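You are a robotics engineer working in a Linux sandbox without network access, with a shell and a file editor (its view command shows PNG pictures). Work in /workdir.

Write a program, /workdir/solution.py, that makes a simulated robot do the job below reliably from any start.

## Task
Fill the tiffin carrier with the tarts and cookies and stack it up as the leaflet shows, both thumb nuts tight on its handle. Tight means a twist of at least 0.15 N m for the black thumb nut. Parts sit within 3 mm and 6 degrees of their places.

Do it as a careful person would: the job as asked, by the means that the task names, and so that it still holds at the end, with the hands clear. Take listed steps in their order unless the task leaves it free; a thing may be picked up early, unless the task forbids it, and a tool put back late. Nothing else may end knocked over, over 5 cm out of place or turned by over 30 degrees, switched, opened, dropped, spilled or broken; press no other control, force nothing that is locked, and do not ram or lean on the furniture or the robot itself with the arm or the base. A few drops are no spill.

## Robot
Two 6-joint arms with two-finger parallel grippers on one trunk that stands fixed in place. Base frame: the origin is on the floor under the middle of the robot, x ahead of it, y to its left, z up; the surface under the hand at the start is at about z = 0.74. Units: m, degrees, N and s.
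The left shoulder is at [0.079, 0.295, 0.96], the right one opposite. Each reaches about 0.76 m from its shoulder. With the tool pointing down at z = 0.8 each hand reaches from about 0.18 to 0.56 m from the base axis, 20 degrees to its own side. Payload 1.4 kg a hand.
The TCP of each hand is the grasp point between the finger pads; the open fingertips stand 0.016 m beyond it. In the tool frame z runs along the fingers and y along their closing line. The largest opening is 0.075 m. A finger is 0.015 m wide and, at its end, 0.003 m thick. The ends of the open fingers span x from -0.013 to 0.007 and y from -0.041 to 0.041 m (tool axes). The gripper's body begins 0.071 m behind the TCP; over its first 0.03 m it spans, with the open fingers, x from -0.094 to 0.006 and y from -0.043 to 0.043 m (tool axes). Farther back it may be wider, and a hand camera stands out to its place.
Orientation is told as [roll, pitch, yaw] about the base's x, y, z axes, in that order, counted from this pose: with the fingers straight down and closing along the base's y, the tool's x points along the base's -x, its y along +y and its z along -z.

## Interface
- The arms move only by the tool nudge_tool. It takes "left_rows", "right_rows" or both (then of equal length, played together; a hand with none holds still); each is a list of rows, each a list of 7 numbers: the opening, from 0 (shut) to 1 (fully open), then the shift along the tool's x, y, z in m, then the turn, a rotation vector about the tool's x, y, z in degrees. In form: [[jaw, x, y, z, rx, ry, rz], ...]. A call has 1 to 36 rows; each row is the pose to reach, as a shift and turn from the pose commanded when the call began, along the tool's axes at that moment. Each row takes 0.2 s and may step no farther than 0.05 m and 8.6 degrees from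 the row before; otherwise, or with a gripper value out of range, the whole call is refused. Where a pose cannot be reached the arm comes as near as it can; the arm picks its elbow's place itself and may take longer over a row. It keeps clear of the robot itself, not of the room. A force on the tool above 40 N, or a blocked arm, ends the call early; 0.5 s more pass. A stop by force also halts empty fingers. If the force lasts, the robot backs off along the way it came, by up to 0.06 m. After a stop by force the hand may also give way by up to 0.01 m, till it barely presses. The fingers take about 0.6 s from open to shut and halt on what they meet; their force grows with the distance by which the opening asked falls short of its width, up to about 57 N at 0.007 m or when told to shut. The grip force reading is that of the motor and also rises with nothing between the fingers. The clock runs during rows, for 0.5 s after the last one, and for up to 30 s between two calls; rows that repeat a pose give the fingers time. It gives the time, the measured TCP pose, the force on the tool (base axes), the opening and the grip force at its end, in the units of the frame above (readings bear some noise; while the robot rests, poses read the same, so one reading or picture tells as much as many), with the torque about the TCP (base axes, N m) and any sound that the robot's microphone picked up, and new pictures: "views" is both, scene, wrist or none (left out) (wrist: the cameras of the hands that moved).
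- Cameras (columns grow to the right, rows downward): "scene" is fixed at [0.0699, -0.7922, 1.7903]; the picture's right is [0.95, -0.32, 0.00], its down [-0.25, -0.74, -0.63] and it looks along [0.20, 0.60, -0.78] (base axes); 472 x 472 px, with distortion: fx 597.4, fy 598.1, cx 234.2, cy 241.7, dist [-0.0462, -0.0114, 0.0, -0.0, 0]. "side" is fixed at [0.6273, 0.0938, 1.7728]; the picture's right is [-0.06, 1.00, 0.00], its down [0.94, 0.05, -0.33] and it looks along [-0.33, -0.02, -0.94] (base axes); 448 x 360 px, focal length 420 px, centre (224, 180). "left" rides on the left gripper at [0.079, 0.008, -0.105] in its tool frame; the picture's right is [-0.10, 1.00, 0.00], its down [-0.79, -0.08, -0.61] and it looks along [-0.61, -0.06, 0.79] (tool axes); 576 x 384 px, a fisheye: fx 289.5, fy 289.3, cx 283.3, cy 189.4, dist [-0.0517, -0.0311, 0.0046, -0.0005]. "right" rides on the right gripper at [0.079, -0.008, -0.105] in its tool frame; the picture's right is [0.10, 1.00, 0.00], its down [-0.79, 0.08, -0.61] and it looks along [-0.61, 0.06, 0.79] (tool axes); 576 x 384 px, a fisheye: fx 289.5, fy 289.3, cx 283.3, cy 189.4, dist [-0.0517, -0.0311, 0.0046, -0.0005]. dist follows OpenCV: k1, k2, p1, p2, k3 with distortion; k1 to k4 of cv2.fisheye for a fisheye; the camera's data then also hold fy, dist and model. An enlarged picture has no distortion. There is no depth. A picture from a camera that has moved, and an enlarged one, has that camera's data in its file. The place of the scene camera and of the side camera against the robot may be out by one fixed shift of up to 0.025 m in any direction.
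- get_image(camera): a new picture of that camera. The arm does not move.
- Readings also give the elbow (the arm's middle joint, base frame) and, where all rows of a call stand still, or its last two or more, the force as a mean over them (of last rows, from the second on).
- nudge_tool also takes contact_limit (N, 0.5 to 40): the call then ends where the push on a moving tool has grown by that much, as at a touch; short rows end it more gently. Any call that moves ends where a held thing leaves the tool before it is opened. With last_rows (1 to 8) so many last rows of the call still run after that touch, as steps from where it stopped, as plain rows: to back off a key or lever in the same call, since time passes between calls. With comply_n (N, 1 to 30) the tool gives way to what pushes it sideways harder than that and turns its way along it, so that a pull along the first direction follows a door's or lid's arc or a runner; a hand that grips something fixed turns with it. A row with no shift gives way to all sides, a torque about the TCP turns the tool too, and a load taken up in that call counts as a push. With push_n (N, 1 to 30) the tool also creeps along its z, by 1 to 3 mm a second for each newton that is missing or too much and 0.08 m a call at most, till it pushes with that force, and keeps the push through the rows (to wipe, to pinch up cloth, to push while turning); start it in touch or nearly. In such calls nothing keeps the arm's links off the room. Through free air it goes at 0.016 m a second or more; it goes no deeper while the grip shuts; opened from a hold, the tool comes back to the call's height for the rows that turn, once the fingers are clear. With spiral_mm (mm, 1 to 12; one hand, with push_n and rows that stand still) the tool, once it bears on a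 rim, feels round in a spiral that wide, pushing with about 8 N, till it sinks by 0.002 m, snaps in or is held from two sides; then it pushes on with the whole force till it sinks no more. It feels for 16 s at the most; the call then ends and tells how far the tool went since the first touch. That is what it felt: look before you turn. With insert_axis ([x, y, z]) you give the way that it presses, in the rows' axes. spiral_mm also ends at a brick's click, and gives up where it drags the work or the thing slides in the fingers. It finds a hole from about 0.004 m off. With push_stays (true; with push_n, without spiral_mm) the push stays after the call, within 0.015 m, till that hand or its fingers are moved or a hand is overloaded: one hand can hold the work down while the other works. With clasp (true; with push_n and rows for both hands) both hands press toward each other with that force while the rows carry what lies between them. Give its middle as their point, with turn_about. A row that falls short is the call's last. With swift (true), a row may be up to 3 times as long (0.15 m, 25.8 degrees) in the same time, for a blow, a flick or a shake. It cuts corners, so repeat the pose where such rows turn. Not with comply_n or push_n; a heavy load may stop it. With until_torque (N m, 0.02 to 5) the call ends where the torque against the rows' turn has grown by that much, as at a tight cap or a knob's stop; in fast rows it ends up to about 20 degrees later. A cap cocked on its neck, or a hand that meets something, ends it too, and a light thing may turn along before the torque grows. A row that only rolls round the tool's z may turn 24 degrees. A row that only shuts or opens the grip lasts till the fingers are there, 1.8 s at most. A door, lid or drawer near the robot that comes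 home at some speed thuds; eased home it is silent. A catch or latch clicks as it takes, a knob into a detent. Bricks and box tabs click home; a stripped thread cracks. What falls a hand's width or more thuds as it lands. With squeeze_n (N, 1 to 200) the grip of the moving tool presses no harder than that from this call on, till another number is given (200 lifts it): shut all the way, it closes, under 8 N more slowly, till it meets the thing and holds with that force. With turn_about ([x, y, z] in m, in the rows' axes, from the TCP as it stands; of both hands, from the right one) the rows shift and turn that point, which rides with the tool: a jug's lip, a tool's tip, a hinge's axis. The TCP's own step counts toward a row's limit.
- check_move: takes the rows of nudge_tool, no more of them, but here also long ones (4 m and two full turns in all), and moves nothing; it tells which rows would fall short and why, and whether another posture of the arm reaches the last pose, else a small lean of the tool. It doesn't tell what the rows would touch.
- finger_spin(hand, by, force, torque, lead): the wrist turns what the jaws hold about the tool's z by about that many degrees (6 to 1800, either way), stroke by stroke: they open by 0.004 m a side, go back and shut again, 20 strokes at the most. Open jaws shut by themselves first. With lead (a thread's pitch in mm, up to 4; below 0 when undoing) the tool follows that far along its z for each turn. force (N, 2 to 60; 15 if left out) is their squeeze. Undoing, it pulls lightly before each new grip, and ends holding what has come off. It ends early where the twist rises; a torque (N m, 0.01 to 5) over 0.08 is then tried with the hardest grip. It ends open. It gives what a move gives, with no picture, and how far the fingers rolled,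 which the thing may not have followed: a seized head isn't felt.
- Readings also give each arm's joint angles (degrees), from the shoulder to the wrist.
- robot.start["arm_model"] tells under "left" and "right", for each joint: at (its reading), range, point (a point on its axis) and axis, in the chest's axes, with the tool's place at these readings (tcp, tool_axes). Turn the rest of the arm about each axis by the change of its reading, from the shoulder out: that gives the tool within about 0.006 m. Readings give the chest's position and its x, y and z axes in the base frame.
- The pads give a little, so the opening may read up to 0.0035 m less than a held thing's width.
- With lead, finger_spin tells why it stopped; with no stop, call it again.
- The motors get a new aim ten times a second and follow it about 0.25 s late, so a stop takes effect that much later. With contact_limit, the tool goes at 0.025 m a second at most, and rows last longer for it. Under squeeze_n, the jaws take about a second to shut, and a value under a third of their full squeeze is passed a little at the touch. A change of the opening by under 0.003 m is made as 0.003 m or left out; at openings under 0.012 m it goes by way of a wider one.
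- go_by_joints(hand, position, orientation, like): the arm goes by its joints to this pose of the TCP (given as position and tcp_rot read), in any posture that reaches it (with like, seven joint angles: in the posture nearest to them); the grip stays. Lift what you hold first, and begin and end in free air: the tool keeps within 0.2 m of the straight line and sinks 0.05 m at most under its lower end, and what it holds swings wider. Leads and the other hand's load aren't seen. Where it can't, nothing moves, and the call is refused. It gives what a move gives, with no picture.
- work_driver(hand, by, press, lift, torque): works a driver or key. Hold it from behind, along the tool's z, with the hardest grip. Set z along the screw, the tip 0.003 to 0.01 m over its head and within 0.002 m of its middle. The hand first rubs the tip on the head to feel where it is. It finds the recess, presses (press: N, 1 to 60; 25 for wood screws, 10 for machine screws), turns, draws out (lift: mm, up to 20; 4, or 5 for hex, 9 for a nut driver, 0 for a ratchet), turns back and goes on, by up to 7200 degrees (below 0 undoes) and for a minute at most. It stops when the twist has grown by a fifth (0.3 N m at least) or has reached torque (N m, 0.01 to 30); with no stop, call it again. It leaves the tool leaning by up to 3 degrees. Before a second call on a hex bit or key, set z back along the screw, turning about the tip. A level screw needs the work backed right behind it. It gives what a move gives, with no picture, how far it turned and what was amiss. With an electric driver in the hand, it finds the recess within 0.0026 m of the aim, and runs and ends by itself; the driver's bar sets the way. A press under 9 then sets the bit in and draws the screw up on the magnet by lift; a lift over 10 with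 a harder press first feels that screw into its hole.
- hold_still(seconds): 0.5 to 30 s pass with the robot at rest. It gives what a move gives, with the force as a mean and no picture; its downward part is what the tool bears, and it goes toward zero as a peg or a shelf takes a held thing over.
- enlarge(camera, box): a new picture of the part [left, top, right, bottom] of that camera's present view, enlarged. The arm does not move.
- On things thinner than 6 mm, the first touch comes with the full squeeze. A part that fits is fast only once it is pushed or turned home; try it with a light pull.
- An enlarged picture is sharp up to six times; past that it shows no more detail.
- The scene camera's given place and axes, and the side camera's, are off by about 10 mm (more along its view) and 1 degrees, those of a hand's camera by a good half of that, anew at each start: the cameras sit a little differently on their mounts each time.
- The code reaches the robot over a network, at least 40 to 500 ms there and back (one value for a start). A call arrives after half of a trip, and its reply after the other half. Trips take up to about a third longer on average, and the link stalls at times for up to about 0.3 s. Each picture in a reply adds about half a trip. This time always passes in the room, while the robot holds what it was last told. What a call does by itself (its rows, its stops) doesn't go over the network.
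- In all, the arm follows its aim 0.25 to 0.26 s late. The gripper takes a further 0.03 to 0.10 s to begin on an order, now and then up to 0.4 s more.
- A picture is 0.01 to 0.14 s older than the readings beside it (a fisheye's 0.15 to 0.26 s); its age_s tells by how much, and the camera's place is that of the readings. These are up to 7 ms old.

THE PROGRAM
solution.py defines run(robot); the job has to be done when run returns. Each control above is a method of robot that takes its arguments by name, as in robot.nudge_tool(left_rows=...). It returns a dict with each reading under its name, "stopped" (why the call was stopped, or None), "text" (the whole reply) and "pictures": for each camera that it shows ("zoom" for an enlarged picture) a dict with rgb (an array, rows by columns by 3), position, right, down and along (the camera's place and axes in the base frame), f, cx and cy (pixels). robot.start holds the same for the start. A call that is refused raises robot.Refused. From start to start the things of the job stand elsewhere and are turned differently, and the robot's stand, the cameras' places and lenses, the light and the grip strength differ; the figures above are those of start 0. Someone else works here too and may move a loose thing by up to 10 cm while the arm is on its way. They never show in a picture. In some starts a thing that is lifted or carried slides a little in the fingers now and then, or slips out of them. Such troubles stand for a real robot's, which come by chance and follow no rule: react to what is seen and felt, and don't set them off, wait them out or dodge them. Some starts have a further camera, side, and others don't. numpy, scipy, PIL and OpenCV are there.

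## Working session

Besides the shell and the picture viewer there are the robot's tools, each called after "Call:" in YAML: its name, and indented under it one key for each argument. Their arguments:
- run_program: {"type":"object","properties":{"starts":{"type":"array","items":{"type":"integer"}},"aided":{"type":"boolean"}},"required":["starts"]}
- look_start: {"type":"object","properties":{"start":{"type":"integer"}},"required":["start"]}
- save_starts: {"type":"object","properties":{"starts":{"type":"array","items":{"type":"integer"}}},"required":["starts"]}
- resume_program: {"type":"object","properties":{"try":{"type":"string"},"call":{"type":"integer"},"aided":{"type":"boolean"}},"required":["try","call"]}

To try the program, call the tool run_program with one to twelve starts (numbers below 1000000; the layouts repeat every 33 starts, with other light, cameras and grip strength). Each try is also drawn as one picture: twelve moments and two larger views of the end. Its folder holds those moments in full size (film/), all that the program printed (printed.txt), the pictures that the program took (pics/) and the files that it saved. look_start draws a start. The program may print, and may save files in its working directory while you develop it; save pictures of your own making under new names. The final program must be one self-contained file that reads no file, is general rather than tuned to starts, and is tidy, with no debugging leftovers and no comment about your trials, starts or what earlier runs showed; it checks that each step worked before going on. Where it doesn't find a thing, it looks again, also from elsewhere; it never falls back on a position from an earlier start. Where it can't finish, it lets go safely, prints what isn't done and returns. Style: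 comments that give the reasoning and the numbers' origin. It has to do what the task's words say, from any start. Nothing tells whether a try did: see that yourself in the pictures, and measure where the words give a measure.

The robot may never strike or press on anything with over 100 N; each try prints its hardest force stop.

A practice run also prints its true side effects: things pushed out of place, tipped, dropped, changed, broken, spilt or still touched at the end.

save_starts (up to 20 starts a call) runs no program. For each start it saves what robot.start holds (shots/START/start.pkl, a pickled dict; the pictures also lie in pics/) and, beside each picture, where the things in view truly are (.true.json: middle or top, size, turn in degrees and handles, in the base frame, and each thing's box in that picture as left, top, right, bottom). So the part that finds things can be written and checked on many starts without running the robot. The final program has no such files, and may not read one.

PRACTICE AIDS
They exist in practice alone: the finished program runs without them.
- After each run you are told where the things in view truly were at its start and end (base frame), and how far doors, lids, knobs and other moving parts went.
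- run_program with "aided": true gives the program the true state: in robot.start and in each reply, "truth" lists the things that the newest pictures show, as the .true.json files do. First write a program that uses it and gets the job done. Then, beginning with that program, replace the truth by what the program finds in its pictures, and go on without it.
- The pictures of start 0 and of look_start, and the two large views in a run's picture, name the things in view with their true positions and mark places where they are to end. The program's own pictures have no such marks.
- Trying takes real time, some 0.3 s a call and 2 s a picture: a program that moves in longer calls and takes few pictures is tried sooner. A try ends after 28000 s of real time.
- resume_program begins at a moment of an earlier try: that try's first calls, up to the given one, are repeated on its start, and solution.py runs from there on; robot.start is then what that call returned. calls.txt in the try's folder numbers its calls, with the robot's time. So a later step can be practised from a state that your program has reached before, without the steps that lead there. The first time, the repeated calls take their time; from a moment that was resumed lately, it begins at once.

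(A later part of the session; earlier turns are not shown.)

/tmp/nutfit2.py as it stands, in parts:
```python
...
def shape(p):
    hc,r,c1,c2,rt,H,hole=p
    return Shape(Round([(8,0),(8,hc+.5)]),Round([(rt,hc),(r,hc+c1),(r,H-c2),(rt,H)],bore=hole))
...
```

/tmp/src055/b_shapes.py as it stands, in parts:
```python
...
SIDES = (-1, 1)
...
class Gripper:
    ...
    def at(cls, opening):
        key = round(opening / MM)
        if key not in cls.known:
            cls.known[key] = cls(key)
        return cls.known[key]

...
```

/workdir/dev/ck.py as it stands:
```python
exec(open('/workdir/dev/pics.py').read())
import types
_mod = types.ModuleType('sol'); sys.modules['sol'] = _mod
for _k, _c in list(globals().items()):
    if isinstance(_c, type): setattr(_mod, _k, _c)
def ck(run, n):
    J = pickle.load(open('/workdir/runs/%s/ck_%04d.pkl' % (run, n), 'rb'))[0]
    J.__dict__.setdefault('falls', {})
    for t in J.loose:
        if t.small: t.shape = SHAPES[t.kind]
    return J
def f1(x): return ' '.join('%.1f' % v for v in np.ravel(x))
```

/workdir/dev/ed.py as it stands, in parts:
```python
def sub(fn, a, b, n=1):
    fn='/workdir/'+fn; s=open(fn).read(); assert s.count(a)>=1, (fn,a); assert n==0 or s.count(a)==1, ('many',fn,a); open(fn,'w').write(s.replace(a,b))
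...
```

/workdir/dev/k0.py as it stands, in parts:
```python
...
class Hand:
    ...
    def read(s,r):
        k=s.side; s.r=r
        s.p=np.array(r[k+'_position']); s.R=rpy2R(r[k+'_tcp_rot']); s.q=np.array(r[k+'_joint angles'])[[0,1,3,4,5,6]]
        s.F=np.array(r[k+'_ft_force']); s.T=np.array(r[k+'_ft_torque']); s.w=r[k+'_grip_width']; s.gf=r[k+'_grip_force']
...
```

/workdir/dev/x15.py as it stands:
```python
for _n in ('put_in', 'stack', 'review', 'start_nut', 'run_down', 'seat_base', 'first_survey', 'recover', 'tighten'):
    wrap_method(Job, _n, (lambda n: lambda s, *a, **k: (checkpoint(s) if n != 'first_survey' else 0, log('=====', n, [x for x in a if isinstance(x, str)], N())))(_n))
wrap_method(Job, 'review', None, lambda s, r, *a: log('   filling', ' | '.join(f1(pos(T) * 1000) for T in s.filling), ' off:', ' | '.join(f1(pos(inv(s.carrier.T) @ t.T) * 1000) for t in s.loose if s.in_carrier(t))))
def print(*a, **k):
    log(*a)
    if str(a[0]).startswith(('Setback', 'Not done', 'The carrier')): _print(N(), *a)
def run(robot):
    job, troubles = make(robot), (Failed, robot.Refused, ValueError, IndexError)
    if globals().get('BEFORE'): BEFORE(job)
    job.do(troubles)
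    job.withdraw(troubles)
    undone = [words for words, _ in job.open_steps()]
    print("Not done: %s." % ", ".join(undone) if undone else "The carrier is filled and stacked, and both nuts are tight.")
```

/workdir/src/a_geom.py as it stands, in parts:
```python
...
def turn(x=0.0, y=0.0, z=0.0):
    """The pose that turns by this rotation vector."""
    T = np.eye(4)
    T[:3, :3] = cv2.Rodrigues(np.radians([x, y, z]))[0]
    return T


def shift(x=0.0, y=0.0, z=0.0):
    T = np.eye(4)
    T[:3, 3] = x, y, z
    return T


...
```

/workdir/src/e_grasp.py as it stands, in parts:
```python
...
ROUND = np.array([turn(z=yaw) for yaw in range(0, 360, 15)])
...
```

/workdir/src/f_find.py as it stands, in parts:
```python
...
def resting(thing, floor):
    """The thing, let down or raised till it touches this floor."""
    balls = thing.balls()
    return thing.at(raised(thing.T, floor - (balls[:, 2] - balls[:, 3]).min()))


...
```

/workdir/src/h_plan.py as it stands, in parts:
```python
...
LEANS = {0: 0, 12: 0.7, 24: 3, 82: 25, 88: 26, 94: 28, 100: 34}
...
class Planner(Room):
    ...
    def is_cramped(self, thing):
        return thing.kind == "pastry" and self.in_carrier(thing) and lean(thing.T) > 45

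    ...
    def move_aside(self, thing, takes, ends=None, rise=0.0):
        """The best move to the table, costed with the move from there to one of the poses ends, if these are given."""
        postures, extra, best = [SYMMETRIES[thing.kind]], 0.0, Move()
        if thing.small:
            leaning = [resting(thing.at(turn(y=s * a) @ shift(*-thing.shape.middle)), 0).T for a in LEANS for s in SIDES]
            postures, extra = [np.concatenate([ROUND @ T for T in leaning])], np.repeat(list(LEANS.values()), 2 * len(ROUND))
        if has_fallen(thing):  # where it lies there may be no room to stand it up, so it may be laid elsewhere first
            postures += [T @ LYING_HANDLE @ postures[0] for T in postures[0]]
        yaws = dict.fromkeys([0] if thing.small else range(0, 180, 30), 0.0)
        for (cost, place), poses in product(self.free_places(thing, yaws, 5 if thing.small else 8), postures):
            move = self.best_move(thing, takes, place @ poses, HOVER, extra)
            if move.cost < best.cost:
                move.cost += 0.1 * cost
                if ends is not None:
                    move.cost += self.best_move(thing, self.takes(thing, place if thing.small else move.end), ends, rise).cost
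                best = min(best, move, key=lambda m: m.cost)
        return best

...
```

```bash
cd /workdir; cat src/e_grasp*; cat /tmp/sl2.py; cat /tmp/h3.py
```

```text
# ---------------------------------------------------------------------------------------------
# Grasps, and how well an arm can make them.
# ---------------------------------------------------------------------------------------------
class Grasp:
    """The tool's pose in a part's frame, with the pads' point depth (mm) behind the tips at point (mm)."""

    def __init__(self, point, yaw, tilt, depth, width, spare, roll=0.0, cost=0.0):
        self.T = tool(np.array(point) * MM, yaw, tilt, roll) @ shift(z=depth * MM - TIP[2])
        self.width, self.opening = width * MM, min(OPEN, (width + spare) * MM)
        self.parting = (width + spare / 2) * MM  # enough to let go
        self.cost = cost


def righting(z, width):
    """Grasps from every side, for a small part that lies on its side or on its head."""
    return [Grasp((0, 0, z), 0, tilt, depth, width, 12, cost=cost)
            for tilt in range(-180, 180, 5) if abs(tilt - 15) > 35 for depth, cost in ((5.5, 1), (3.5, 2.5))]


def stretching(width):
    """Grasps with the flattest hand whose camera stays off the table, for a small part at the end of the reach.

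    The tips get as far beyond the part's middle as they can; short of it, only friction keeps the part between them.
    """
    return [Grasp(turn(z=yaw)[:3, :3] @ [beyond, 0, z], yaw, tilt, 0, width, 12, cost=cost) for yaw in (-5, 0, 5)
            for tilt, z, beyond, cost in ((50, 11, 3.5, 6), (55, 15, 4, 11), (55, 15, 1.5, 21), (55, 15, -1, 33),
                                          (55, 15, -3.5, 47), (55, 15, -6.5, 63), (55, 15, -9.5, 80))]


TILTS = (0, 10, 20, 26, 32, 37, 42, 47)  # at 55 degrees the camera is down on the table
BACK_TILTS = (-30, -20, -10)  # the other way, the fingers' roots are down on it at 37
GRASPS = {
    # The bare base is light enough to be carried by the top of a rod.
    "base": [Grasp((ROD_X / MM, 0, 105), yaw, tilt, 5, 6, 22, cost=abs(abs(yaw) - 90) / 45)
             for yaw in (-135, -110, -90, -70, 70, 90, 110, 135, 180) for tilt in TILTS],
    # A tier is pinched by a divider, clear of the crossing one, with the tips' lower corner 1 mm over the floor.
    "tier": [Grasp(turn(z=yaw)[:3, :3] @ [along, 0, 5 + 5.5 * math.sin(math.radians(tilt))], yaw, tilt, 0, 3, 16)
             for yaw in (0, 90) for tilt in TILTS for along in (-15, 19) if along < 0 or tilt >= 20]
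            # Its wall gives a worse hold, but one that can be had farther off.
            + [Grasp(turn(z=yaw)[:3, :3] @ [0, 54.5 * side, 24], yaw, tilt, 4, 3, 16, cost=tilt / 6)
               for yaw in range(-60, 61, 15) for side in SIDES for tilt in (40, 47, 52, 57)],
    "lid": [Grasp((0, 0, 19.5), yaw, tilt, 7, 19.6, 16) for yaw in range(0, 180, 15) for tilt in TILTS],
    # A handle that lies on its side is taken from the way of its grip; turned up, it has the hand leaning back.
    "handle": [Grasp((0, 0, 47), 90, tilt, 10, 57.6, 16) for tilt in TILTS]
              + [Grasp((0, 0, 47), 90, tilt, 4, 57.6, 16, cost=8) for tilt in (-105, -90, -75, -58, -50, -42, 75, 90, 105)]
              + [Grasp((0, 0, 49.5), 0, tilt, 8, 18, 16, cost=0.5) for tilt in TILTS],
    "nut": [Grasp((0, 0, 12), 0, tilt, 6, 23.7, 14) for tilt in BACK_TILTS + TILTS] + stretching(23.7) + righting(11.5, 23.7),
    # A pastry is held by the rim of its cup. The cup's wall leans by 8 degrees, so the hand may, too.
    "pastry": [Grasp((0, 0, 13.4), 0, tilt, 5.5, 29.4, 12, roll, cost=abs(roll) / 20 + 2 * (tilt < -20))
               for tilt in BACK_TILTS + TILTS for roll in (-8, 0, 8)] + stretching(29.4) + righting(12, 29.4),
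}
# Shallow grasps, by the rim or by top and bottom, for a pastry that has fallen on its side against a tier's wall.
FISHING = [Grasp((0, 0, z), 0, tilt * s, 1, 29.4, 12, cost=3) for s in SIDES for tilt in range(60, 121, 10) for z in (9, 12, 15)]
FISHING += [Grasp((x, 0, 10.5), 0, 0, depth, 21, 12, 90 * s, cost=1 + abs(x) / 8 - depth / 4)
            for s in SIDES for x in (-4, 0, 4) for depth in (2, -2)]
# A pastry keeps a dent from about 7 N on. A set squeeze is passed at the touch; measured, that is least near 1.9 N.
SQUEEZE = {"nut": 30, "pastry": 1.9}  # any other part gets 200 N, which lifts the limit
ROUND = np.array([turn(z=yaw) for yaw in range(0, 360, 15)])
SYMMETRIES = {kind: ROUND if kind in ("nut", "pastry") else ROUND[::12] for kind in SHAPES}
SLIMMEST = tool([0, 0, 0], 0, 20)[2, :3]  # the tool's direction along which the fingers taper evenly
# The robot's own body with the margin that check_move keeps: the beam, and a column under each shoulder.
BODY = np.concatenate([np.c_[centres, np.full(len(centres), radius)] for centres, radius in (
    (grid([0.155], span(0.55, 0.01), np.linspace(0.807, 0.84, 4)), 0.01),
    (grid(np.arange(0.03, 0.15, 0.02), span(0.56, 0.02), [0.835]), 0.015),
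    (grid([0.06], [-0.3, 0.3], np.arange(0.85, 1.06, 0.03)), 0.055))])


def near_balls(balls, point, reach=0.27):
    return balls[(norm(balls[:, :3] - point) < reach) & (balls[:, 2] + balls[:, 3] > point[2] - 0.03)]


def ray_gaps(eye, point, balls):
    """How far the ray from the eye to a point misses each ball, and at which share of its length."""
    way = point - eye
    along = np.clip((balls[:, :3] - eye) @ way / (way @ way), 0, 1)
    return norm(balls[:, :3] - eye - along[:, None] * way) - balls[:, 3], along


def hiding_cost(eye, point, balls):
    """The cost of what hides some or all of a small part at point; a tier's wall or a low neighbour hides little."""
    balls = balls[(balls[:, 2] > point[2] + 0.025) | (norm(balls[:, :3] - point) > 0.08)]
    gaps, along = ray_gaps(eye, point, balls)
    balls = balls[gaps < along * 0.012]
    if not len(balls):
        return 0
    hidden = [ray_gaps(eye, point + d, balls)[0].min() < 0 for d in 0.01 * np.r_[np.eye(3), -np.eye(3)]]
    return 6 + 20 * (sum(hidden) >= 5)


def slant_cost(poses):
    """On the carrier a small part is steered by a look down on it, which fails as the camera's line of sight flattens."""
    return (np.maximum(np.degrees(np.arccos(poses[:, 2, :3] @ unit(CAMERA))) - 55, 0) / 4.5) ** 2


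def best_pose(arm, poses, opening, balls, lift, extra=0.0, watched=None, most=np.inf):
    """The cost and the index of the cheapest of these tool poses; the cost grows as room, reach and sight run out.

    The hand comes down from lift above, and has to see the point watched, or else what lies between its fingers.
    Poses that cost more than most are passed over.
    """
    hand = Gripper.at(opening)
    above = hand.lowest(poses) > TABLE
    if not above.any():
        return np.inf, None
    high = lifted(poses, lift)
    angles, high_angles, margin = arm.angles_for(poses), arm.angles_for(high), np.minimum(arm.margin(poses), arm.margin(high))
    costs = extra + (np.maximum(16 - margin, 0) / 12) ** 2 + ((angles[:, 4] - 90) / 45) ** 2 + (angles[:, 5] / 130) ** 2
    # Under some 35 degrees of bend the elbow creeps, and the hand is a centimetre from where it is read.
    costs += (np.maximum(46 - np.minimum(angles, high_angles)[:, 2], 0) / 5.5) ** 2
    costs += 2 * (1 - poses[:, 2, :3] @ SLIMMEST) + 0.4 * np.minimum(abs(angles - arm.angles).max(1) / 40, 1)
    costs += sum(30 * (np.minimum(abs(angles - snag), abs(high_angles - snag)).max(1) < 8) for snag in arm.snags)
    costs[(margin < 0) | ~above] = np.inf
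    best = np.inf, None
    for i in np.argsort(costs):
        if costs[i] >= most:
            break
        T, room = poses[i], hand.clearance(poses[i], balls)
        if T[0, 3] < BEAM_FACE + 0.22:  # on its way down the camera has to get past the beam
            room = min(room, *(hand.clearance(lifted(T, h), BODY) for h in (0.025, 0.05, 0.075, 0.1)))
        cost = costs[i] + (max(7 * MM - room, 0) / (2.5 * MM)) ** 2 + 40 * (room < -MM)  # grazing is the last resort
        if room > -3 * MM and cost < most:
            # Only the fingertips are steered by eye, so what stands farther from them gets twice the berth.
            beyond = balls[(norm(balls[:, :3] - pos(T)) > 0.05) & (balls[:, 0] > BEAM_FACE)]
            cost += (max(14 * MM - hand.clearance(T, beyond), 0) / (5 * MM)) ** 2
            point = pos(T) if watched is None else watched
            for eye in (pos(lifted(T, h) @ arm.mount) for h in (min(lift, 0.045), 0.0)):
                cost += hiding_cost(eye, point, balls) + 30 * (not past_beam(eye, point))
            if cost < most:
                best, most = (cost, i), cost
    return best


exec(open('/workdir/dev/ck.py').read())
J=ck('055_start186',551); lvl=LEVELS['yellow']; C=J.carrier.T
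J.loose=[t for t in J.loose if not J.in_carrier(t)]
rng=np.random.default_rng(1); tier=SHAPES['tier']
def sample():
    while True:
        p=Thing('chocolate','pastry',flat([*rng.uniform(.008,.045,2),0],rng.uniform(0,360))@turn(y=82)@shift(*-SHAPES['pastry'].middle))
        p=resting(p,TIER_FLOOR); X=apply(p.T,np.array([[r*math.cos(a),r*math.sin(a),z] for r,z in ((.013,0),(.0149,.0136),(.0131,.0181),(.0084,.021)) for a in np.arange(24)*math.pi/12]))
        gapw=.053-norm(X[:,:2]).max()
        if gapw<0 or ((X[:,2]<.013)&(X[:,:2].min(1)<.0015)).any(): continue
        if gapw>.002 and rng.random()<.8: continue
        k=rng.integers(4); p.T=C@shift(z=lvl)@turn(z=90*k)@p.T; q=pos(inv(C)@p.T)[:2]
        J.filling=[raised(T,lvl) for T in COMPARTMENTS if norm(np.sign(pos(T)[:2])-np.sign(q))>0 and rng.random()<.5]
        return p,gapw

for k in range(int(sys.argv[1])):
    p,gw=sample(); p.examined=True; J.loose=[t for t in J.loose if not J.in_carrier(t)]+[p]; t0=time.time()
    m,last=J.next_move(p,J.compartments(),39*MM)
    L=inv(J.carrier.T)@p.T
    print('gap %4.1f axis.out %5.2f '%(gw*1000,L[:2,2]@unit(apply(L,p.shape.middle)[:2])), m.arm and '%.0f w %.0f room %.1f %s -> lean %.0f %s'%(m.cost,m.grasp.width*1000,1000*Gripper.at(m.grasp.parting).clearance(m.start@m.grasp.T,J.balls(p)),yt(m.start@m.grasp.T),lean(m.end),yt(m.end@m.grasp.T)),'%.0fs'%(time.time()-t0),flush=True)
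exec(open('/workdir/dev/ck.py').read())
J=pickle.load(open('/tmp/J166.pkl','rb')); h=J.choose('handle')
rng=np.random.default_rng(0)
for T in [h.T]+[flat([*(np.array([.30,.1])+rng.uniform(-.03,.03,2)),TABLE],y)@LYING_HANDLE for y in range(0,360,30)]:
    h.T=T; out=[]; t0=time.time()
    for k in range(3):
        m,last=J.next_move(h,[shift(z=LEVELS['handle'])],ROD_TOP-LEVELS['handle']+BERTH)
        if not m.arm: out.append('none'); break
        out.append('%.0f %s (%s -> %s) to %s lean %.0f'%(m.cost,m.arm.side[0],yt(m.start@m.grasp.T),yt(m.end@m.grasp.T),f1(pos(m.end)[:2]*1000),lean(m.end)))
        if last: break
        h.T=m.end
    print(' | '.join(out),'%.0fs'%(time.time()-t0))
    J.loose=[t for t in J.loose if t.name!='chocolate']
```

```bash
cd /workdir; cat src/i_hand*
```

```text
# ---------------------------------------------------------------------------------------------
# Picking up and setting down, each step checked by eye.
# ---------------------------------------------------------------------------------------------
SEEN = 0.35  # true fits have edges under 0.5 to 0.9 of their outline, false ones under less than 0.3


def turned_to_eyes(thing, view, others):
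    """A round part suits most of its outline at any turn. If its eyes are clearly elsewhere, this gives it turned there."""
    def scored(yaw, reach):
        T = thing.T @ turn(z=yaw)
        X, along = thing.at(T).outline(view, others)
        out, steps = norm(X[:, :2]) > 58 * MM, np.outer(span(reach, 0.5), np.r_[0, 0, 0, T[:3, 2]])
        found = search(T, [(view, (X[out], along[out]))], pos(T), steps, 0.7 * MM, keep=1) if out.sum() >= 25 else []
        return [(thing.at(moved(T, pos(T), d)), score) for d, score in found]

    # The eyes score 0.4 to 0.8 where they are, and no other turn comes out 0.2 ahead of the true one.
    now = [score for _, score in scored(0, 1) if score < 0.4]
    return best_of([found for yaw in range(0, 180, 12) for found in scored(yaw, 6)], max(now[0] + 0.2, 0.4)) if now else []


def refit(thing, view, spread, steps, others=(), least=SEEN):
    """Fit the thing to the view (spread in mm and degrees); it stays as it was if the view doesn't bear it out."""
    spread = np.multiply(spread, [MM, MM, MM, 1, 1, 1])
    T, support = fit(thing, [view], spread, others, steps)
    if support > least and thing.kind in ("base", "tier", "lid"):
        for turned in turned_to_eyes(thing.at(T), view, others):
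            T, support = fit(turned, [view], spread, others)
    if support > least:
        thing.T = T
    return support > least


def squashed(arm):
    """The pastry in the hand: it is as narrow as the opening along the closing line, and else keeps its shape."""
    pastry, way = arm.load, arm.held[1, :3]
    squash = np.eye(4)
    squash[:3, :3] -= max(1 - arm.width / arm.grasp.width, 0) * np.outer(way, way)
    squash[:2] *= 0.987 if pastry.name == "pineapple" else 1  # as measured, this kind is a little narrower
    return Thing(pastry.name, pastry.kind, pastry.T, Shape(Placed(pastry.shape.solids[0], squash)))


class Handler(Planner):
    def refit_standing(self, thing, view, others=None, just_seen=False):
        """Refit a part that stands where it was last seen.

        From another posture it seems up to 8 mm off, in height too; if just seen from near here, by a third of that.
        """
        others = others or self.neighbours(thing, view)
        if not thing.small:
            thing.T = levelled(thing.T) if lean(thing.T) < 4 else thing.T
            return any(refit(thing, view, [k * 5, k * 5, k * 4, 0.7, 0.7, 3], steps_around(view, thing.middle, k * 9 * MM, k * 9 * MM, MM, 4.5), others)
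                       for k in ((0.3, 1, 2) if just_seen else (1, 2)))
        steps = steps_around(view, thing.middle, 12 * MM, 6 * MM, MM)
        if lean(thing.T) > 9:
            return refit(thing, view, [4, 4, 4, 3, 3, 3], steps, others)
        thing.T = levelled(thing.T)
        if self.in_carrier(thing):  # there the carrier, in the same picture, tells the floor's height
            thing.T[2, 3] = self.floor_under(thing)
            return refit(thing, view, [5, 5, 0.3, 0.5, 0.5, 0.5], grid(span(9 * MM, MM), span(9 * MM, MM), [0], [0], [0], [0]), others)
        return refit(thing, view, [4, 4, 4, 1, 1, 1], steps, others)

    def refit_carrier(self, view, just_seen=False):
        before, inside = self.carrier.T, [t for t in self.loose if t is not view.arm.load and self.in_carrier(t)]
        if not self.refit_standing(self.carrier, view, just_seen=just_seen):
            raise Lost("the carrier is not at its place")
        for part in inside:
            part.T = self.carrier.T @ inv(before) @ part.T
        return view

    def look_at_carrier(self, arm, thing):
        """A view of a thing with the carrier's parts at about its height; the carrier is refitted to it."""
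        points = self.carrier.balls()[:, :3]
        below = np.maximum(thing.middle[2] - points[:, 2], points[:, 2] - thing.middle[2] + 0.01)
        return self.refit_carrier(arm.look(np.r_[thing.corners(8 * MM), points[below < max(below.min() + 0.02, 0.045)]]))

    def look_at_part(self, arm, thing):
        """Refit a standing part to a new picture, and tell whether it is there."""
        inside = thing.small and self.in_carrier(thing)
        return self.refit_standing(thing, self.look_at_carrier(arm, thing) if inside else arm.look(thing.corners(10 * MM)))

    def inspect(self, arm, thing):
        """Find out what a part is and how it lies, if need be from further sides; forget it if there is none."""
        found, viewpoints = [], self.viewpoints(thing.middle)
        judge, least = (examine, 0.3) if thing.small else (examine_large, 0.45)
        while arm:
            view = arm.look(thing.corners(14 * MM))
            found.append(judge(thing, view, self.neighbours(thing, view)))
            seen, score, lead = max(found, key=lambda f: f[1] + min(f[2], 0.15))
            if score > 0.5 and lead > 0.08 or len(found) == (3 if score > least - 0.05 else 2):
                break
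            last = arm.T[:3, 1]
            arm, pose = next((found for found in viewpoints if found[1][:3, 1] @ last < 0.8), (None, None))
            if arm:
                self.go(arm, pose, OPEN)
        if score > least:
            # One that seems sunk into the table has been taken for farther off than it is.
            seen = max(seen, resting(seen, TABLE - 2 * MM), key=lambda t: t.T[2, 3])
            thing.name, thing.T, thing.examined, thing.doubt = seen.name, seen.T, True, 0.0
            return
        self.loose.remove(thing)
        self.mirages.append(thing.middle[:2])
        if thing.doubt < SURE:
            raise Lost("the %s is not at its place" % thing.name)

    def pick(self, thing, move):
        """Take the thing up. Gives False, with nothing touched, if a look calls for a new plan."""
        arm, grasp = move.arm, move.grasp
        thing.T = move.start
        self.go(arm, lifted(thing.T @ grasp.T, HOVER), self.opening_for(thing, grasp))
        if not thing.examined:
            self.inspect(arm, thing)
            return False
        for height in (CLOSE + 8 * MM, CLOSE / 2, 0.0) if self.is_cramped(thing) else (CLOSE, 0.0):  # first over the wall's rim
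            if not self.look_at_part(arm, thing):
                arm.snags.append(arm.angles)  # if it has not been moved, something hides it from here
                arm.follow([lifted(arm.T, HOVER - CLOSE)])
                thing.examined = False
                return False
            goal = lifted(thing.T @ grasp.T, height)
            if not arm.follow([goal], pace=0.01, rest=0, shake=True):
                raise Failed("the hand met something over the %s" % thing.name)
            arm.settle(goal, within=2.5 * MM if height == CLOSE else 1.4 * MM)
        if thing.small:
            self.look_at_part(arm, thing)  # its size tells best how far off it is, and a grip spoils that
        arm.grasp, arm.origin, arm.looks = grasp, thing.T, 1
        arm.grip(0, squeeze_n=SQUEEZE.get(thing.kind, 200))
        if not arm.holds():
            arm.grip(self.opening_for(thing, grasp))
            raise Failed("the fingers did not close on the %s" % thing.name)
        arm.load, arm.held = thing, inv(arm.T) @ thing.T
        arm.follow([lifted(arm.T, HOVER)], pace=0.012)
        self.check_load(arm, arm.look(thing.corners(10 * MM)))
        return True

    def check_load(self, arm, view):
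        """See that the part is in the hand, and how; where something hides it, the fingers still feel it."""
        if not arm.holds():
            raise Lost("the %s is no longer in the hand" % arm.load.name)
        if not self.refit_load(arm, view, 6 * MM):
            self.refit_load(arm, view, 12 * MM)

    def refit_load(self, arm, view, reach):
        """Find the part in the hand, where it may have slid by up to reach."""
        thing = arm.load
        seen = squashed(arm) if thing.kind == "pastry" else thing.at(thing.T)
        spin = {"pastry": 6, "nut": 0.5}.get(thing.kind, 3)
        steps = steps_around(view, thing.middle, reach, 6 * MM, MM, 0 if thing.small else 3)
        if not refit(seen, view, [3, 3, 3, spin, spin, spin], steps, self.neighbours(thing, view)):
            return False
        if thing.small:
            # Its tilt is seen too roughly to steer by, and its distance is told only by its size. For a pastry the
            # mean of all looks is taken; a nut, whose sides the fingers hide, keeps the distance it had before the grip.
            arm.looks += 1
            d, sight = seen.middle - thing.middle, unit(thing.middle - view.eye)
            seen.T = shift(*(d - (d @ sight) * sight * (1 - (thing.kind == "pastry") / arm.looks))) @ thing.T
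        thing.T, arm.held = seen.T, inv(arm.T) @ seen.T
        return True

    def let_go(self, arm):
        """Open the fingers no wider than it takes, and rise. Spread against a tier's walls, they would take it along."""
        in_tier, arm.load = arm.load.kind == "pastry" and self.in_carrier(arm.load), None
        arm.grip(arm.grasp.parting)
        top, narrow = lifted(arm.T, HOVER), arm.grasp.parting - 3.2 * MM  # the least step that the fingers make is 3 mm
        if arm.width < arm.grasp.parting - 0.9 * MM:
            arm.grip(min(arm.width, narrow))
        elif in_tier:
            arm.follow([lifted(arm.T, 12 * MM)], pace=0.008, rest=0)  # now the tips are over the pastry's rim
            arm.grip(narrow)
        arm.follow([top], pace=0.01, rest=0, shake=True)

    def put_down(self, arm, place):
        """Set the part in the hand on the table, having seen that the place is still bare."""
        thing = arm.load
        self.go(arm, raised(place, HOVER) @ inv(arm.held))
        view = arm.look(np.r_[thing.corners(8 * MM), thing.at(place).corners(15 * MM)])
        self.check_load(arm, view)
        points = ground(0)[footprint([thing.at(place)], 6 * MM) & self.bare]
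        for other in self.things():
            points = points[~other.shape.hides(apply(inv(other.T), points), apply(inv(other.T), view.eye))]
        points = points[sees_well(view, points)]
        # A part that has come there would colour over 200 square mm.
        if len(points) and (norm(tint_at(view, points)[:, :2]) > 0.2).sum() * CELL ** 2 > 200 * MM ** 2:
            self.bare = self.bare & ~footprint([thing.at(place)], 0)
            raise Lost("something lies where the %s was to go" % thing.name)
        # The hand's height is known to some 5 mm here. A small part had better fall by that than be pressed by it.
        arm.follow([raised(place, 3 * MM * thing.small) @ inv(arm.held)], pace=0.008, rest=2)
        self.let_go(arm)
        thing.T, thing.examined = place, not thing.small

    def set_aside(self, thing, move):
        """Make a move from one place on the table to another."""
        if not self.pick(thing, move):
            thing.examined = True
            raise Lost("the %s is not at its place" % thing.name)
        self.put_down(move.arm, move.end)

    def choose(self, name, awkward=()):
        """The part of this name to be taken next, or else the small part most likely to have been misnamed."""
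        named = [t for t in self.loose if t.name == name]
        if named:
            return min(named, key=lambda t: (not self.in_carrier(t), t in awkward, not t.examined, t.doubt))
        doubtful = [t for t in self.loose if t.small and not t.examined and t.doubt > SURE / 2 and name not in LARGE]
        if not doubtful:
            raise Lost("no %s is to be seen" % name)
        return max(doubtful, key=lambda t: t.doubt)

    def next_move(self, thing, places, rise):
        """The next move of a part on its way to one of these places in the carrier, and whether that gets it there."""
        if self.in_carrier(thing):
            places = sorted(places, key=lambda place: norm(pos(self.carrier.T @ place) - pos(thing.T)))[:1]
        takes = self.takes(thing, thing.T)
        ends = np.concatenate([self.carrier.T @ place @ SYMMETRIES[thing.kind] for place in places])
        direct = self.best_move(thing, takes, ends, rise)
        if not thing.examined and takes:
            return direct if direct.arm else takes[0], False
        if direct.cost > 17 + 20 * self.in_carrier(thing):  # two easy moves and the trouble of the second cost about that much
            aside = self.move_aside(thing, takes, ends, rise)
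            if aside.cost + 7 < direct.cost:
                return aside, False
        return direct, True

    def make_room(self, thing):
        """The nearest loose part that may be in the way of a hand going for the thing, and a move that takes it away."""
        for other in sorted(self.loose, key=lambda t: norm(t.middle - thing.middle))[1:]:
            if norm(other.middle - thing.middle) < 0.15 and other.doubt < SURE:
                move = self.move_aside(other, self.takes(other, other.T))
                if move.arm:
                    return other, move
        raise Failed("no hand can bring the %s to its place" % thing.name)

    def fetch(self, name, places, rise):
        """Take up a part of this name so that it can go to one of these places in the carrier; gives the arm and the place."""
        awkward = []
        for _ in range(16):
            thing, carrier = self.choose(name, awkward), self.carrier.T
            move, last = self.next_move(thing, places, rise)
            if not move.arm and thing.doubt >= SURE:
                self.loose.remove(thing)
                continue
            if not move.arm and thing not in awkward:
                awkward.append(thing)  # taking the others first may clear the way to it
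                continue
            if not move.arm:
                (thing, move), last = self.make_room(thing), False
            if self.pick(thing, move):
                if last:
                    return move.arm, inv(carrier) @ move.end
                self.put_down(move.arm, move.end)
        raise Failed("the %s could not be taken" % name)
```

```bash
cd /workdir; cat src/j_job* src/l_run*
```

```text
# ---------------------------------------------------------------------------------------------
# The job.
# ---------------------------------------------------------------------------------------------
HOLES = {"tier": 21 * MM, "lid": 0.0, "handle": 0.0, "nut": 0.0}  # how high up on a part its holes begin
BERTH = 13 * MM  # a part is brought over the carrier so high above what it could strike
IN_PLACE = 2.2 * MM  # the task's 3 mm, less twice the error of a fit


def stack_on(shape, kind, T):
    return Shape(*shape.solids, *[Placed(solid, T) for solid in SHAPES[kind].solids])


class Stacker(Handler):
    def __init__(self, robot):
        super().__init__(robot)
        self.filled = 0  # how many tiers have been seen to be rightly filled
        self.rounds = 0  # how often the open tier has been found wanting

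    def look_at_work(self, arm, just_seen=False):
        """Find the part in the hand and the carrier in one picture, so that the arm's errors cancel between them."""
        if arm.load.small:
            view = self.look_at_carrier(arm, arm.load)
        else:
            view = self.refit_carrier(arm.look(np.r_[arm.load.bulk(2 * MM), self.carrier.bulk(8 * MM)]), just_seen)
        self.check_load(arm, view)

    def aim(self, arm, place, height=0.0):
        """The tool pose that brings the part in the hand height over its place in the carrier."""
        return self.carrier.T @ raised(place, height) @ inv(arm.held)

    def misses(self, thing, place):
        """By how much each of the part's holes is off its rod's tip, in the carrier's frame."""
        holes = np.array([[ROD_X * s, 0, HOLES[thing.kind]] for s in ((0,) if thing.small else SIDES)])
        return apply(inv(self.carrier.T) @ thing.T, holes) - np.c_[apply(place, holes)[:, :2], np.full(len(holes), ROD_TOP)]

    def hover(self, arm, place, height):
        """Bring the part in the hand straight over its place; the arm gets there up to 8 mm off, and its camera tells how."""
        # From there a large part hides most of the carrier, so it is first held a little beyond, as the camera sees it.
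        goal = self.aim(arm, place, height)
        sight = unit((pos(self.carrier.T) - pos(goal @ arm.mount)) * [1, 1, 0])
        beyond = arm.within_reach(shift(*sight * 45 * MM) @ lifted(goal, 15 * MM))
        peek = not arm.load.small and self.clear_test(arm, arm.opening, 0.01)(beyond)
        if peek:
            self.go(arm, beyond)
            self.look_at_work(arm)
        self.go(arm, self.aim(arm, place, height))
        self.look_at_work(arm, just_seen=peek)
        arm.settle(self.aim(arm, place, height), within=1.5 * MM, tries=2)

    def thread(self, arm, place):
        """Get the part's holes over the tips of the rods."""
        thing = arm.load
        tips = ROD_TOP - HOLES[thing.kind] - place[2, 3]
        self.hover(arm, place, ROD_TOP - place[2, 3] + BERTH)
        # How far off a nut is from the camera is the least sure, so after a miss it is tried nearer and farther.
        sight = unit((thing.middle - pos(arm.T @ arm.mount)) @ self.carrier.T[:3, :3] * [1, 1, 0])
        for attempt, beyond in enumerate((0, 2.5, -2.5, 0, 5, -5, 7.5, -7.5)):
            goal = shift(*sight * beyond * MM * thing.small) @ place
            arm.follow([self.aim(arm, goal, tips + 3 * MM)], pace=0.008, rest=0, shake=True)
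            for _ in range(3):
                arm.settle(self.aim(arm, goal, tips + 3 * MM), within=0.6 * MM, tries=2)
                self.look_at_work(arm, just_seen=True)
                if norm(self.misses(thing, goal)[:, :2]).max() < 0.9 * MM:
                    break
            # Press 7 mm past the tips: friction swallows 2, and the rest would take 6 N. A circling that dies away finds a hole just missed.
            radius = 3 * MM if thing.small else min(attempt, 2) * MM
            start, d = arm.T, gap(thing.T, self.carrier.T @ raised(goal, tips - 7 * MM))[:3]
            circles = radius * np.r_[0, 0, 0.6, np.linspace(1, 0.15, 16 if radius else 2), 0]
            arm.play_poses(start, [shift(*d * min(1, (k + 1) / 3)) @ shift(r * math.cos(1.1 * k), r * math.sin(1.1 * k)) @ start
                                   for k, r in enumerate(circles)])
            self.look_at_work(arm, just_seen=True)
            if self.misses(thing, goal)[:, 2].max() < -2 * MM:
                # A part that is on the rods follows a little farther; one that only seemed so stays behind or slips aside.
                arm.press(4 * MM)
                d[2] -= 4 * MM
                self.look_at_work(arm, just_seen=True)
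                misses = self.misses(thing, goal)
                if misses[:, 2].max() < -5 * MM and norm(misses[:, :2]).max() < 4 * MM:
                    return
            arm.press(d[2])
        raise Failed("the %s would not go onto the rods" % thing.name)

    def slide_down(self, arm, place):
        """Lower the part along the rods, and tell whether it got down; friction may stop it once or twice on the way."""
        for _ in range(3):
            arm.follow([self.aim(arm, place, 2 * MM)], pace=0.006, contact_limit=12)
            self.look_at_work(arm)
            if (inv(self.carrier.T) @ arm.load.T)[2, 3] < place[2, 3] + 5 * MM:
                return True
        return False

    def stack(self, name):
        """Put a tier, the lid or the handle on."""
        arm, place = self.fetch(name, [shift(z=LEVELS[name])], ROD_TOP - LEVELS[name] + BERTH)
        for _ in range(2):
            self.thread(arm, place)
            if self.slide_down(arm, place):
                break
        else:
            raise Failed("the %s would not slide down the rods" % name)
        arm.follow([self.aim(arm, place, -1.5 * MM)], pace=0.004)
        self.let_go(arm)
        self.loose = [t for t in self.loose if t.name != name]
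        self.check_stacked(arm, name)

    def check_stacked(self, arm, name):
        """See that this part lies in its place on the carrier, and count it as part of the carrier."""
        place = shift(z=LEVELS[name])
        thing = Thing(name, KINDS[name], self.carrier.T @ place)
        view = arm.look(np.r_[thing.corners(10 * MM), thing.at(self.carrier.T).corners()])
        whole = Thing("base", "base", self.carrier.T, stack_on(self.carrier.shape, thing.kind, place))
        refit(whole, view, [4, 4, 4, 0.7, 0.7, 2], steps_around(view, whole.middle, 5 * MM, 6 * MM, MM, 1.5))
        under, thing.T = self.carrier.at(whole.T), whole.T @ place
        refit(under, view, [1, 1, 2, 0.3, 0.3, 0.5], None, [thing])
        # The tier under it lends some of its edges to a part that isn't there, so the bar is higher than elsewhere.
        seen = refit(thing, view, [1, 1, 4, 2, 2, 1], grid([0], [0], span(12 * MM, MM), [0], [0], [0]), [under], 0.46)
        d = gap(under.T @ place, thing.T)
        if not seen or norm(d[:3]) > 3 * MM or norm(d[3:]) > 3:
            raise Failed("the %s does not sit in its place" % thing.name)
        self.stacked.append(name)
        self.carrier.T, self.carrier.shape, self.filling = under.T, whole.shape, []

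    def compartments(self):
        return [raised(T, LEVELS[self.stacked[-1]]) for T in COMPARTMENTS]

    def put_in(self, name):
        """Put one pastry into the open tier."""
        free = [T for T in self.compartments() if all(norm(pos(T) - pos(other)) > 0.015 for other in self.filling)]
        height = TIER_HEIGHT - TIER_FLOOR + BERTH
        arm, place = self.fetch(name, free, height)
        thing = arm.load
        self.hover(arm, place, height)
        # It is let go just over the floor, since pressing it down would shift it in the light grip.
        arm.follow([self.aim(arm, place, 2.5 * MM)], pace=0.008, rest=0, shake=True)
        for _ in range(3):
            arm.settle(self.aim(arm, place, 2 * MM), within=0.6 * MM, tries=2)
            self.look_at_work(arm)
            if norm(gap(thing.T, self.carrier.T @ place)[:2]) < 0.8 * MM:
                break
        else:
            arm.settle(self.aim(arm, place, 2 * MM), within=0.6 * MM, tries=2)
        self.let_go(arm)
        thing.T = self.carrier.T @ place
        if self.look_at_part(arm, thing):
            self.filling.append(inv(self.carrier.T) @ thing.T)
            self.loose.remove(thing)
        else:
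            self.review()

    def review(self):
        """Look into the open tier from above. A pastry that is off its place counts as loose again."""
        places, found, name = self.compartments(), {}, PASTRIES[len(self.stacked) - 1]
        self.loose = [t for t in self.loose if not self.in_carrier(t)]
        tier = Thing("tier", "tier", raised(self.carrier.T, LEVELS[self.stacked[-1]]))
        for _, (arm, pose) in zip(range(3), self.viewpoints(tier.middle)):
            self.go(arm, pose, OPEN)
            self.look_at_carrier(arm, tier)
            for k, place in enumerate(places):
                upright = Thing(name, "pastry", self.carrier.T @ place)
                view = arm.look(upright.corners(12 * MM))
                seen, score, lead = examine(upright, view, [self.carrier])
                if lead < 0.1:  # from straight above, a chocolate tart looks much the same either way up
                    seen = upright
                if score > max(0.3, found.get(k, (0,))[0]) and self.refit_standing(seen, view, [self.carrier]):
                    found[k] = score, inv(self.carrier.T) @ seen.T
            if sum(score > 0.45 for score, _ in found.values()) >= max(len(self.filling), 1):
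                break
        # Each round of setting straight may disturb another pastry, so the bar comes down toward the task's own.
        allowed, self.filling = min(IN_PLACE + 0.25 * MM * self.rounds, 2.8 * MM), []
        for k, (_, T) in found.items():
            if lean(T) < 6 and norm(pos(T) - pos(places[k])) < allowed:
                self.filling.append(T)
            else:
                self.loose.append(Thing(name, "pastry", self.carrier.T @ T))
                self.loose[-1].examined = True
        self.filled = len(self.stacked) - (len(self.filling) < 4)

    def fill(self, name):
        """A piece of work on the open tier: the next pastry, or the check of all four."""
        if len(self.filling) < 4:
            return self.put_in(name)
        self.review()
        self.rounds = self.rounds + 1 if len(self.filling) < 4 else 0
        if self.rounds > 6:
            raise Failed("the %s pastries do not all sit in their places" % name)


# ---------------------------------------------------------------------------------------------
# The whole job, and getting over setbacks.
# ---------------------------------------------------------------------------------------------
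SETBACKS = 7  # a step is given up after so many


class Job(Fastener):
    def open_steps(self):
        """The leaflet's steps that are still to do, each in words and as a piece of work toward it."""
        steps = [(self.carrier, "finding the parts", self.first_survey), (self.seated, "setting the base ready", self.seat_base)]
        for k, name in enumerate(LARGE):
            steps.append((name in self.stacked, "the %s" % (name + " tier" if name in TIERS else name), partial(self.stack, name)))
            if name in TIERS:
                steps.append((self.filled > k, "the four %s pastries" % PASTRIES[k], partial(self.fill, PASTRIES[k])))
        steps += [(len(self.nuts) == 2, "putting on the nuts", self.start_nut), (self.tight, "tightening the nuts", self.fasten)]
        return [(words, work) for done, words, work in steps if not done]

    def empty_hands(self):
        for arm in self.arms:
            if arm.load:
                arm.grip(0)  # time for the fingers to close if the part has gone
                if not arm.holds():
                    self.falls[arm.load.name] = arm.load.middle[:2]
                    self.loose, arm.load = [t for t in self.loose if t is not arm.load], None
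            if arm.opening == 0 and not arm.load:
                arm.grip(min(arm.width + 9 * MM, OPEN))
        for arm in self.arms:
            if arm.load:
                self.check_load(arm, arm.look(arm.load.corners(15 * MM)))
                move = self.move_aside(arm.load, [Move(0.0, arm, arm.grasp)])
                self.put_down(arm, move.end if move.arm else arm.origin)

    def recover(self, sway):
        """Set down what is held and find out how things stand, on the table and on the carrier."""
        self.empty_hands()
        if not self.carrier:
            return
        self.survey(sway)
        for name in LARGE[len(self.stacked):][:1]:
            # The part that is due and isn't on the table may have slid down the rods.
            if self.filled >= min(len(self.stacked), 3) and all(t.name != name for t in self.loose):
                self.check_stacked(self.go_to_see(raised(self.carrier.T, LEVELS[name] + 0.01)), name)
        if self.stacked and self.stacked[-1] in TIERS:
            self.review()
        if "handle" in self.stacked:
            for owner in self.arms:
                self.nuts.setdefault(owner, ROD_TOP - 8 * MM)
                if not self.look_at_nut(self.go_to_see(self.nut_of(owner).T), owner):
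                    del self.nuts[owner]

    def go_to_see(self, T):
        for arm, pose in self.viewpoints(pos(T)):
            self.go(arm, pose, OPEN)
            return arm
        raise Failed("no hand can get a view of the carrier")

    def do(self, troubles):
        """Work through the steps; troubles are the errors that count as a setback."""
        setbacks, sound = {}, True
        while self.open_steps():
            words, work = self.open_steps()[0]
            try:
                if sound:
                    work()
                else:
                    self.recover(sway=setbacks.get(words, 1) % 3 - 1)
                sound = True
            except troubles as trouble:
                print("Setback with %s: %s." % (words, trouble))
                setbacks[words], sound = setbacks.get(words, 0) + 1, False
                if setbacks[words] > SETBACKS:
                    return

    def withdraw(self, troubles):
        for action in [self.empty_hands] * 3 + [partial(self.park, arm) for arm in self.arms]:
            try:
                action()
            except troubles as trouble:
                print("Setback in withdrawing: %s." % trouble)


def run(robot):
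    job = Job(robot)
    troubles = Failed, robot.Refused, ValueError, IndexError  # the last two come of pictures that show nothing to go by
    job.do(troubles)
    job.withdraw(troubles)
    undone = [words for words, _ in job.open_steps()]
    print("Not done: %s." % ", ".join(undone) if undone else "The carrier is filled and stacked, and both nuts are tight.")
```

```bash
cd /workdir; cat > /tmp/e1.py <<'EOF'
exec(open('/workdir/dev/ed.py').read())
sub('h_plan', '''            leaning = [resting(thing.at(turn(y=s * a) @ shift(*-thing.shape.middle)), 0).T for a in LEANS for s in SIDES]
            postures, extra = [np.concatenate([ROUND @ T for T in leaning])], np.repeat(list(LEANS.values()), 2 * len(ROUND))
''', '''            turns = [(turn(y=s * a), cost) for a, cost in LEANS.items() for s in SIDES]
            if self.is_cramped(thing):  # held by top and bottom, it can only be laid on its side again
                turns += [(turn(y=82) @ turn(z=s * spin), LEANS[82]) for spin in (65, 90, 115) for s in SIDES]
            leaning = [resting(thing.at(R @ shift(*-thing.shape.middle)), 0).T for R, _ in turns]
            postures, extra = [np.concatenate([ROUND @ T for T in leaning])], np.repeat([cost for _, cost in turns], len(ROUND))
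''')
EOF
cat dev/ed.py; python /tmp/e1.py; cat dev/ck.py; cat build.sh; ./build.sh dev/hook0.py dev/hook1.py dev/x15.py; OMP_NUM_THREADS=1 timeout 500 python /tmp/sl2.py 14
```

```text
def sub(fn, a, b, n=1):
    fn='/workdir/'+fn; s=open(fn).read(); assert s.count(a)>=1, (fn,a); assert n==0 or s.count(a)==1, ('many',fn,a); open(fn,'w').write(s.replace(a,b))
def between(fn, a, b, new):
    fn='/workdir/'+fn; s=open(fn).read(); i=s.index(a); j=s.index(b,i) if b else len(s); open(fn,'w').write(s[:i]+new+s[j:])
exec(open('/workdir/dev/pics.py').read())
import types
_mod = types.ModuleType('sol'); sys.modules['sol'] = _mod
for _k, _c in list(globals().items()):
    if isinstance(_c, type): setattr(_mod, _k, _c)
def ck(run, n):
    J = pickle.load(open('/workdir/runs/%s/ck_%04d.pkl' % (run, n), 'rb'))[0]
    J.__dict__.setdefault('falls', {})
    for t in J.loose:
        if t.small: t.shape = SHAPES[t.kind]
    return J
def f1(x): return ' '.join('%.1f' % v for v in np.ravel(x))
#!/bin/bash
# build.sh [dev files...]: solution.py = src/*.py + the given development files
cd /workdir; cat src/*.py "$@" > solution.py; python -c "import ast;ast.parse(open('/workdir/solution.py').read())"
gap  1.2 axis.out -0.68  63 w 29 room -0.9 yaw 94 tilt 22 -> lean 24 yaw 165 tilt -36 7s
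gap  0.0 axis.out  0.73  75 w 29 room -0.9 yaw -2 tilt 11 -> lean 82 yaw 60 tilt 8 7s
gap  3.8 axis.out -0.29  51 w 29 room 0.0 yaw -56 tilt 23 -> lean 24 yaw 45 tilt -36 6s
gap  0.5 axis.out -0.38  56 w 29 room -0.8 yaw 4 tilt -1 -> lean 24 yaw 30 tilt 56 7s
gap  1.6 axis.out -0.34  58 w 29 room -0.9 yaw 88 tilt 22 -> lean 24 yaw 165 tilt -36 6s
gap  0.5 axis.out  0.93  90 w 29 room -0.2 yaw 30 tilt 2 -> lean 82 yaw 60 tilt 2 7s
gap  0.4 axis.out  0.54  181 w 29 room -2.6 yaw 149 tilt -22 -> lean 12 yaw 30 tilt 48 8s
gap  8.7 axis.out -0.36  43 w 29 room 1.1 yaw -31 tilt 22 -> lean 24 yaw 45 tilt -36 10s
gap  3.3 axis.out -0.96  56 w 29 room 2.9 yaw 11 tilt 18 -> lean 82 yaw 60 tilt 18 7s
gap 11.8 axis.out  0.42  58 w 29 room 1.9 yaw 145 tilt 8 -> lean 82 yaw 60 tilt 8 7s
gap  0.0 axis.out  0.99  79 w 29 room 1.2 yaw 32 tilt 2 -> lean 82 yaw -60 tilt 2 6s
gap  8.5 axis.out -0.87  54 w 29 room 2.8 yaw 94 tilt 18 -> lean 82 yaw 60 tilt 18 7s
gap  0.6 axis.out -0.65  54 w 29 room -0.2 yaw 5 tilt 22 -> lean 24 yaw 45 tilt -36 7s
gap  3.8 axis.out  0.24  82 w 29 room -0.9 yaw 110 tilt 22 -> lean 82 yaw 60 tilt 18 7sTraceback (most recent call last):
  File "/tmp/e1.py", line 2, in <module>
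    sub('h_plan', '''            leaning = [resting(thing.at(turn(y=s * a) @ shift(*-thing.shape.middle)), 0).T for a in LEANS for s in SIDES]
    ~~~^^^^^^^^^^^^^^^^^^^^^^^^^^^^^^^^^^^^^^^^^^^^^^^^^^^^^^^^^^^^^^^^^^^^^^^^^^^^^^^^^^^^^^^^^^^^^^^^^^^^^^^^^^^^^^^^^^^^^^^^^^^^^^^^^^^^^^^
                postures, extra = [np.concatenate([ROUND @ T for T in leaning])], np.repeat(list(LEANS.values()), 2 * len(ROUND))
                ^^^^^^^^^^^^^^^^^^^^^^^^^^^^^^^^^^^^^^^^^^^^^^^^^^^^^^^^^^^^^^^^^^^^^^^^^^^^^^^^^^^^^^^^^^^^^^^^^^^^^^^^^^^^^^^^^
    ...<4 lines>...
                postures, extra = [np.concatenate([ROUND @ T for T in leaning])], np.repeat([cost for _, cost in turns], len(ROUND))
                ^^^^^^^^^^^^^^^^^^^^^^^^^^^^^^^^^^^^^^^^^^^^^^^^^^^^^^^^^^^^^^^^^^^^^^^^^^^^^^^^^^^^^^^^^^^^^^^^^^^^^^^^^^^^^^^^^^^^
    ''')
    ^^^^
  File "<string>", line 2, in sub
FileNotFoundError: [Errno 2] No such file or directory: '/workdir/h_plan'
```

```bash
cd /workdir; grep -c "held by top and bottom" src/h_plan.py; sed -i "s#sub('h_plan'#sub('src/h_plan.py'#" /tmp/e1.py; python /tmp/e1.py; grep -c "held by top and bottom" src/h_plan.py; ./build.sh dev/hook0.py dev/hook1.py dev/x15.py; head -c 600 dev/pics.py; echo; OMP_NUM_THREADS=1 timeout 500 python /tmp/sl2.py 14
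```

```text
0
1
exec(open('/workdir/dev/s0.py').read())
import os,re
_P={}
def pic(run,n):
    if run not in _P:
        d='/workdir/runs/%s/'%run
        fs=sorted([f for f in os.listdir(d+'pics') if f.endswith('.png') and not f.startswith('000')],key=lambda f:int(f.split('_')[0]))
        ns=[int(l.split()[0]) for l in open(d+'calls.txt') if l[:1].isdigit() and l.split()[3] in('enlarge','get_image')]
        _P[run]=dict(zip(ns,[d+'pics/'+f for f in fs]))
    f=_P[run][n]; p=json.load(open(f[:-3]+'json')); p['rgb']=cv2.imread(f)[...,::-1].copy(); return p
def picview(run,n):
    p=pic(run,n); return View(p,
gap  1.2 axis.out -0.68  63 w 29 room -0.9 yaw 94 tilt 22 -> lean 24 yaw 165 tilt -36 7s
gap  0.0 axis.out  0.73  66 w 21 room -0.6 yaw -97 tilt 15 -> lean 82 yaw -75 tilt 25 6s
gap  3.8 axis.out -0.29  51 w 29 room 0.0 yaw -56 tilt 23 -> lean 24 yaw 45 tilt -36 9s
gap  0.5 axis.out -0.38  55 w 21 room 3.0 yaw -91 tilt 0 -> lean 82 yaw -60 tilt 25 8s
gap  1.6 axis.out -0.34  58 w 29 room -0.9 yaw 88 tilt 22 -> lean 24 yaw 165 tilt -36 7s
gap  0.5 axis.out  0.93  90 w 29 room -0.2 yaw 30 tilt 2 -> lean 82 yaw 60 tilt 2 7s
gap  0.4 axis.out  0.54  58 w 21 room 1.7 yaw 59 tilt 15 -> lean 82 yaw 60 tilt 25 8s
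gap  8.7 axis.out -0.36  43 w 29 room 1.1 yaw -31 tilt 22 -> lean 24 yaw 45 tilt -36 9s
gap  3.3 axis.out -0.96  56 w 29 room 2.9 yaw 11 tilt 18 -> lean 82 yaw 60 tilt 18 7s
gap 11.8 axis.out  0.42  44 w 21 room 4.1 yaw 55 tilt 15 -> lean 82 yaw 60 tilt 25 9s
gap  0.0 axis.out  0.99  79 w 29 room 1.2 yaw 32 tilt 2 -> lean 82 yaw -60 tilt 2 8s
gap  8.5 axis.out -0.87  54 w 29 room 2.8 yaw 94 tilt 18 -> lean 82 yaw 60 tilt 18 10s
gap  0.6 axis.out -0.65  54 w 29 room -0.2 yaw 5 tilt 22 -> lean 24 yaw 45 tilt -36 7s
gap  3.8 axis.out  0.24  44 w 21 room 5.4 yaw 25 tilt 15 -> lean 82 yaw 60 tilt 25 8s
```

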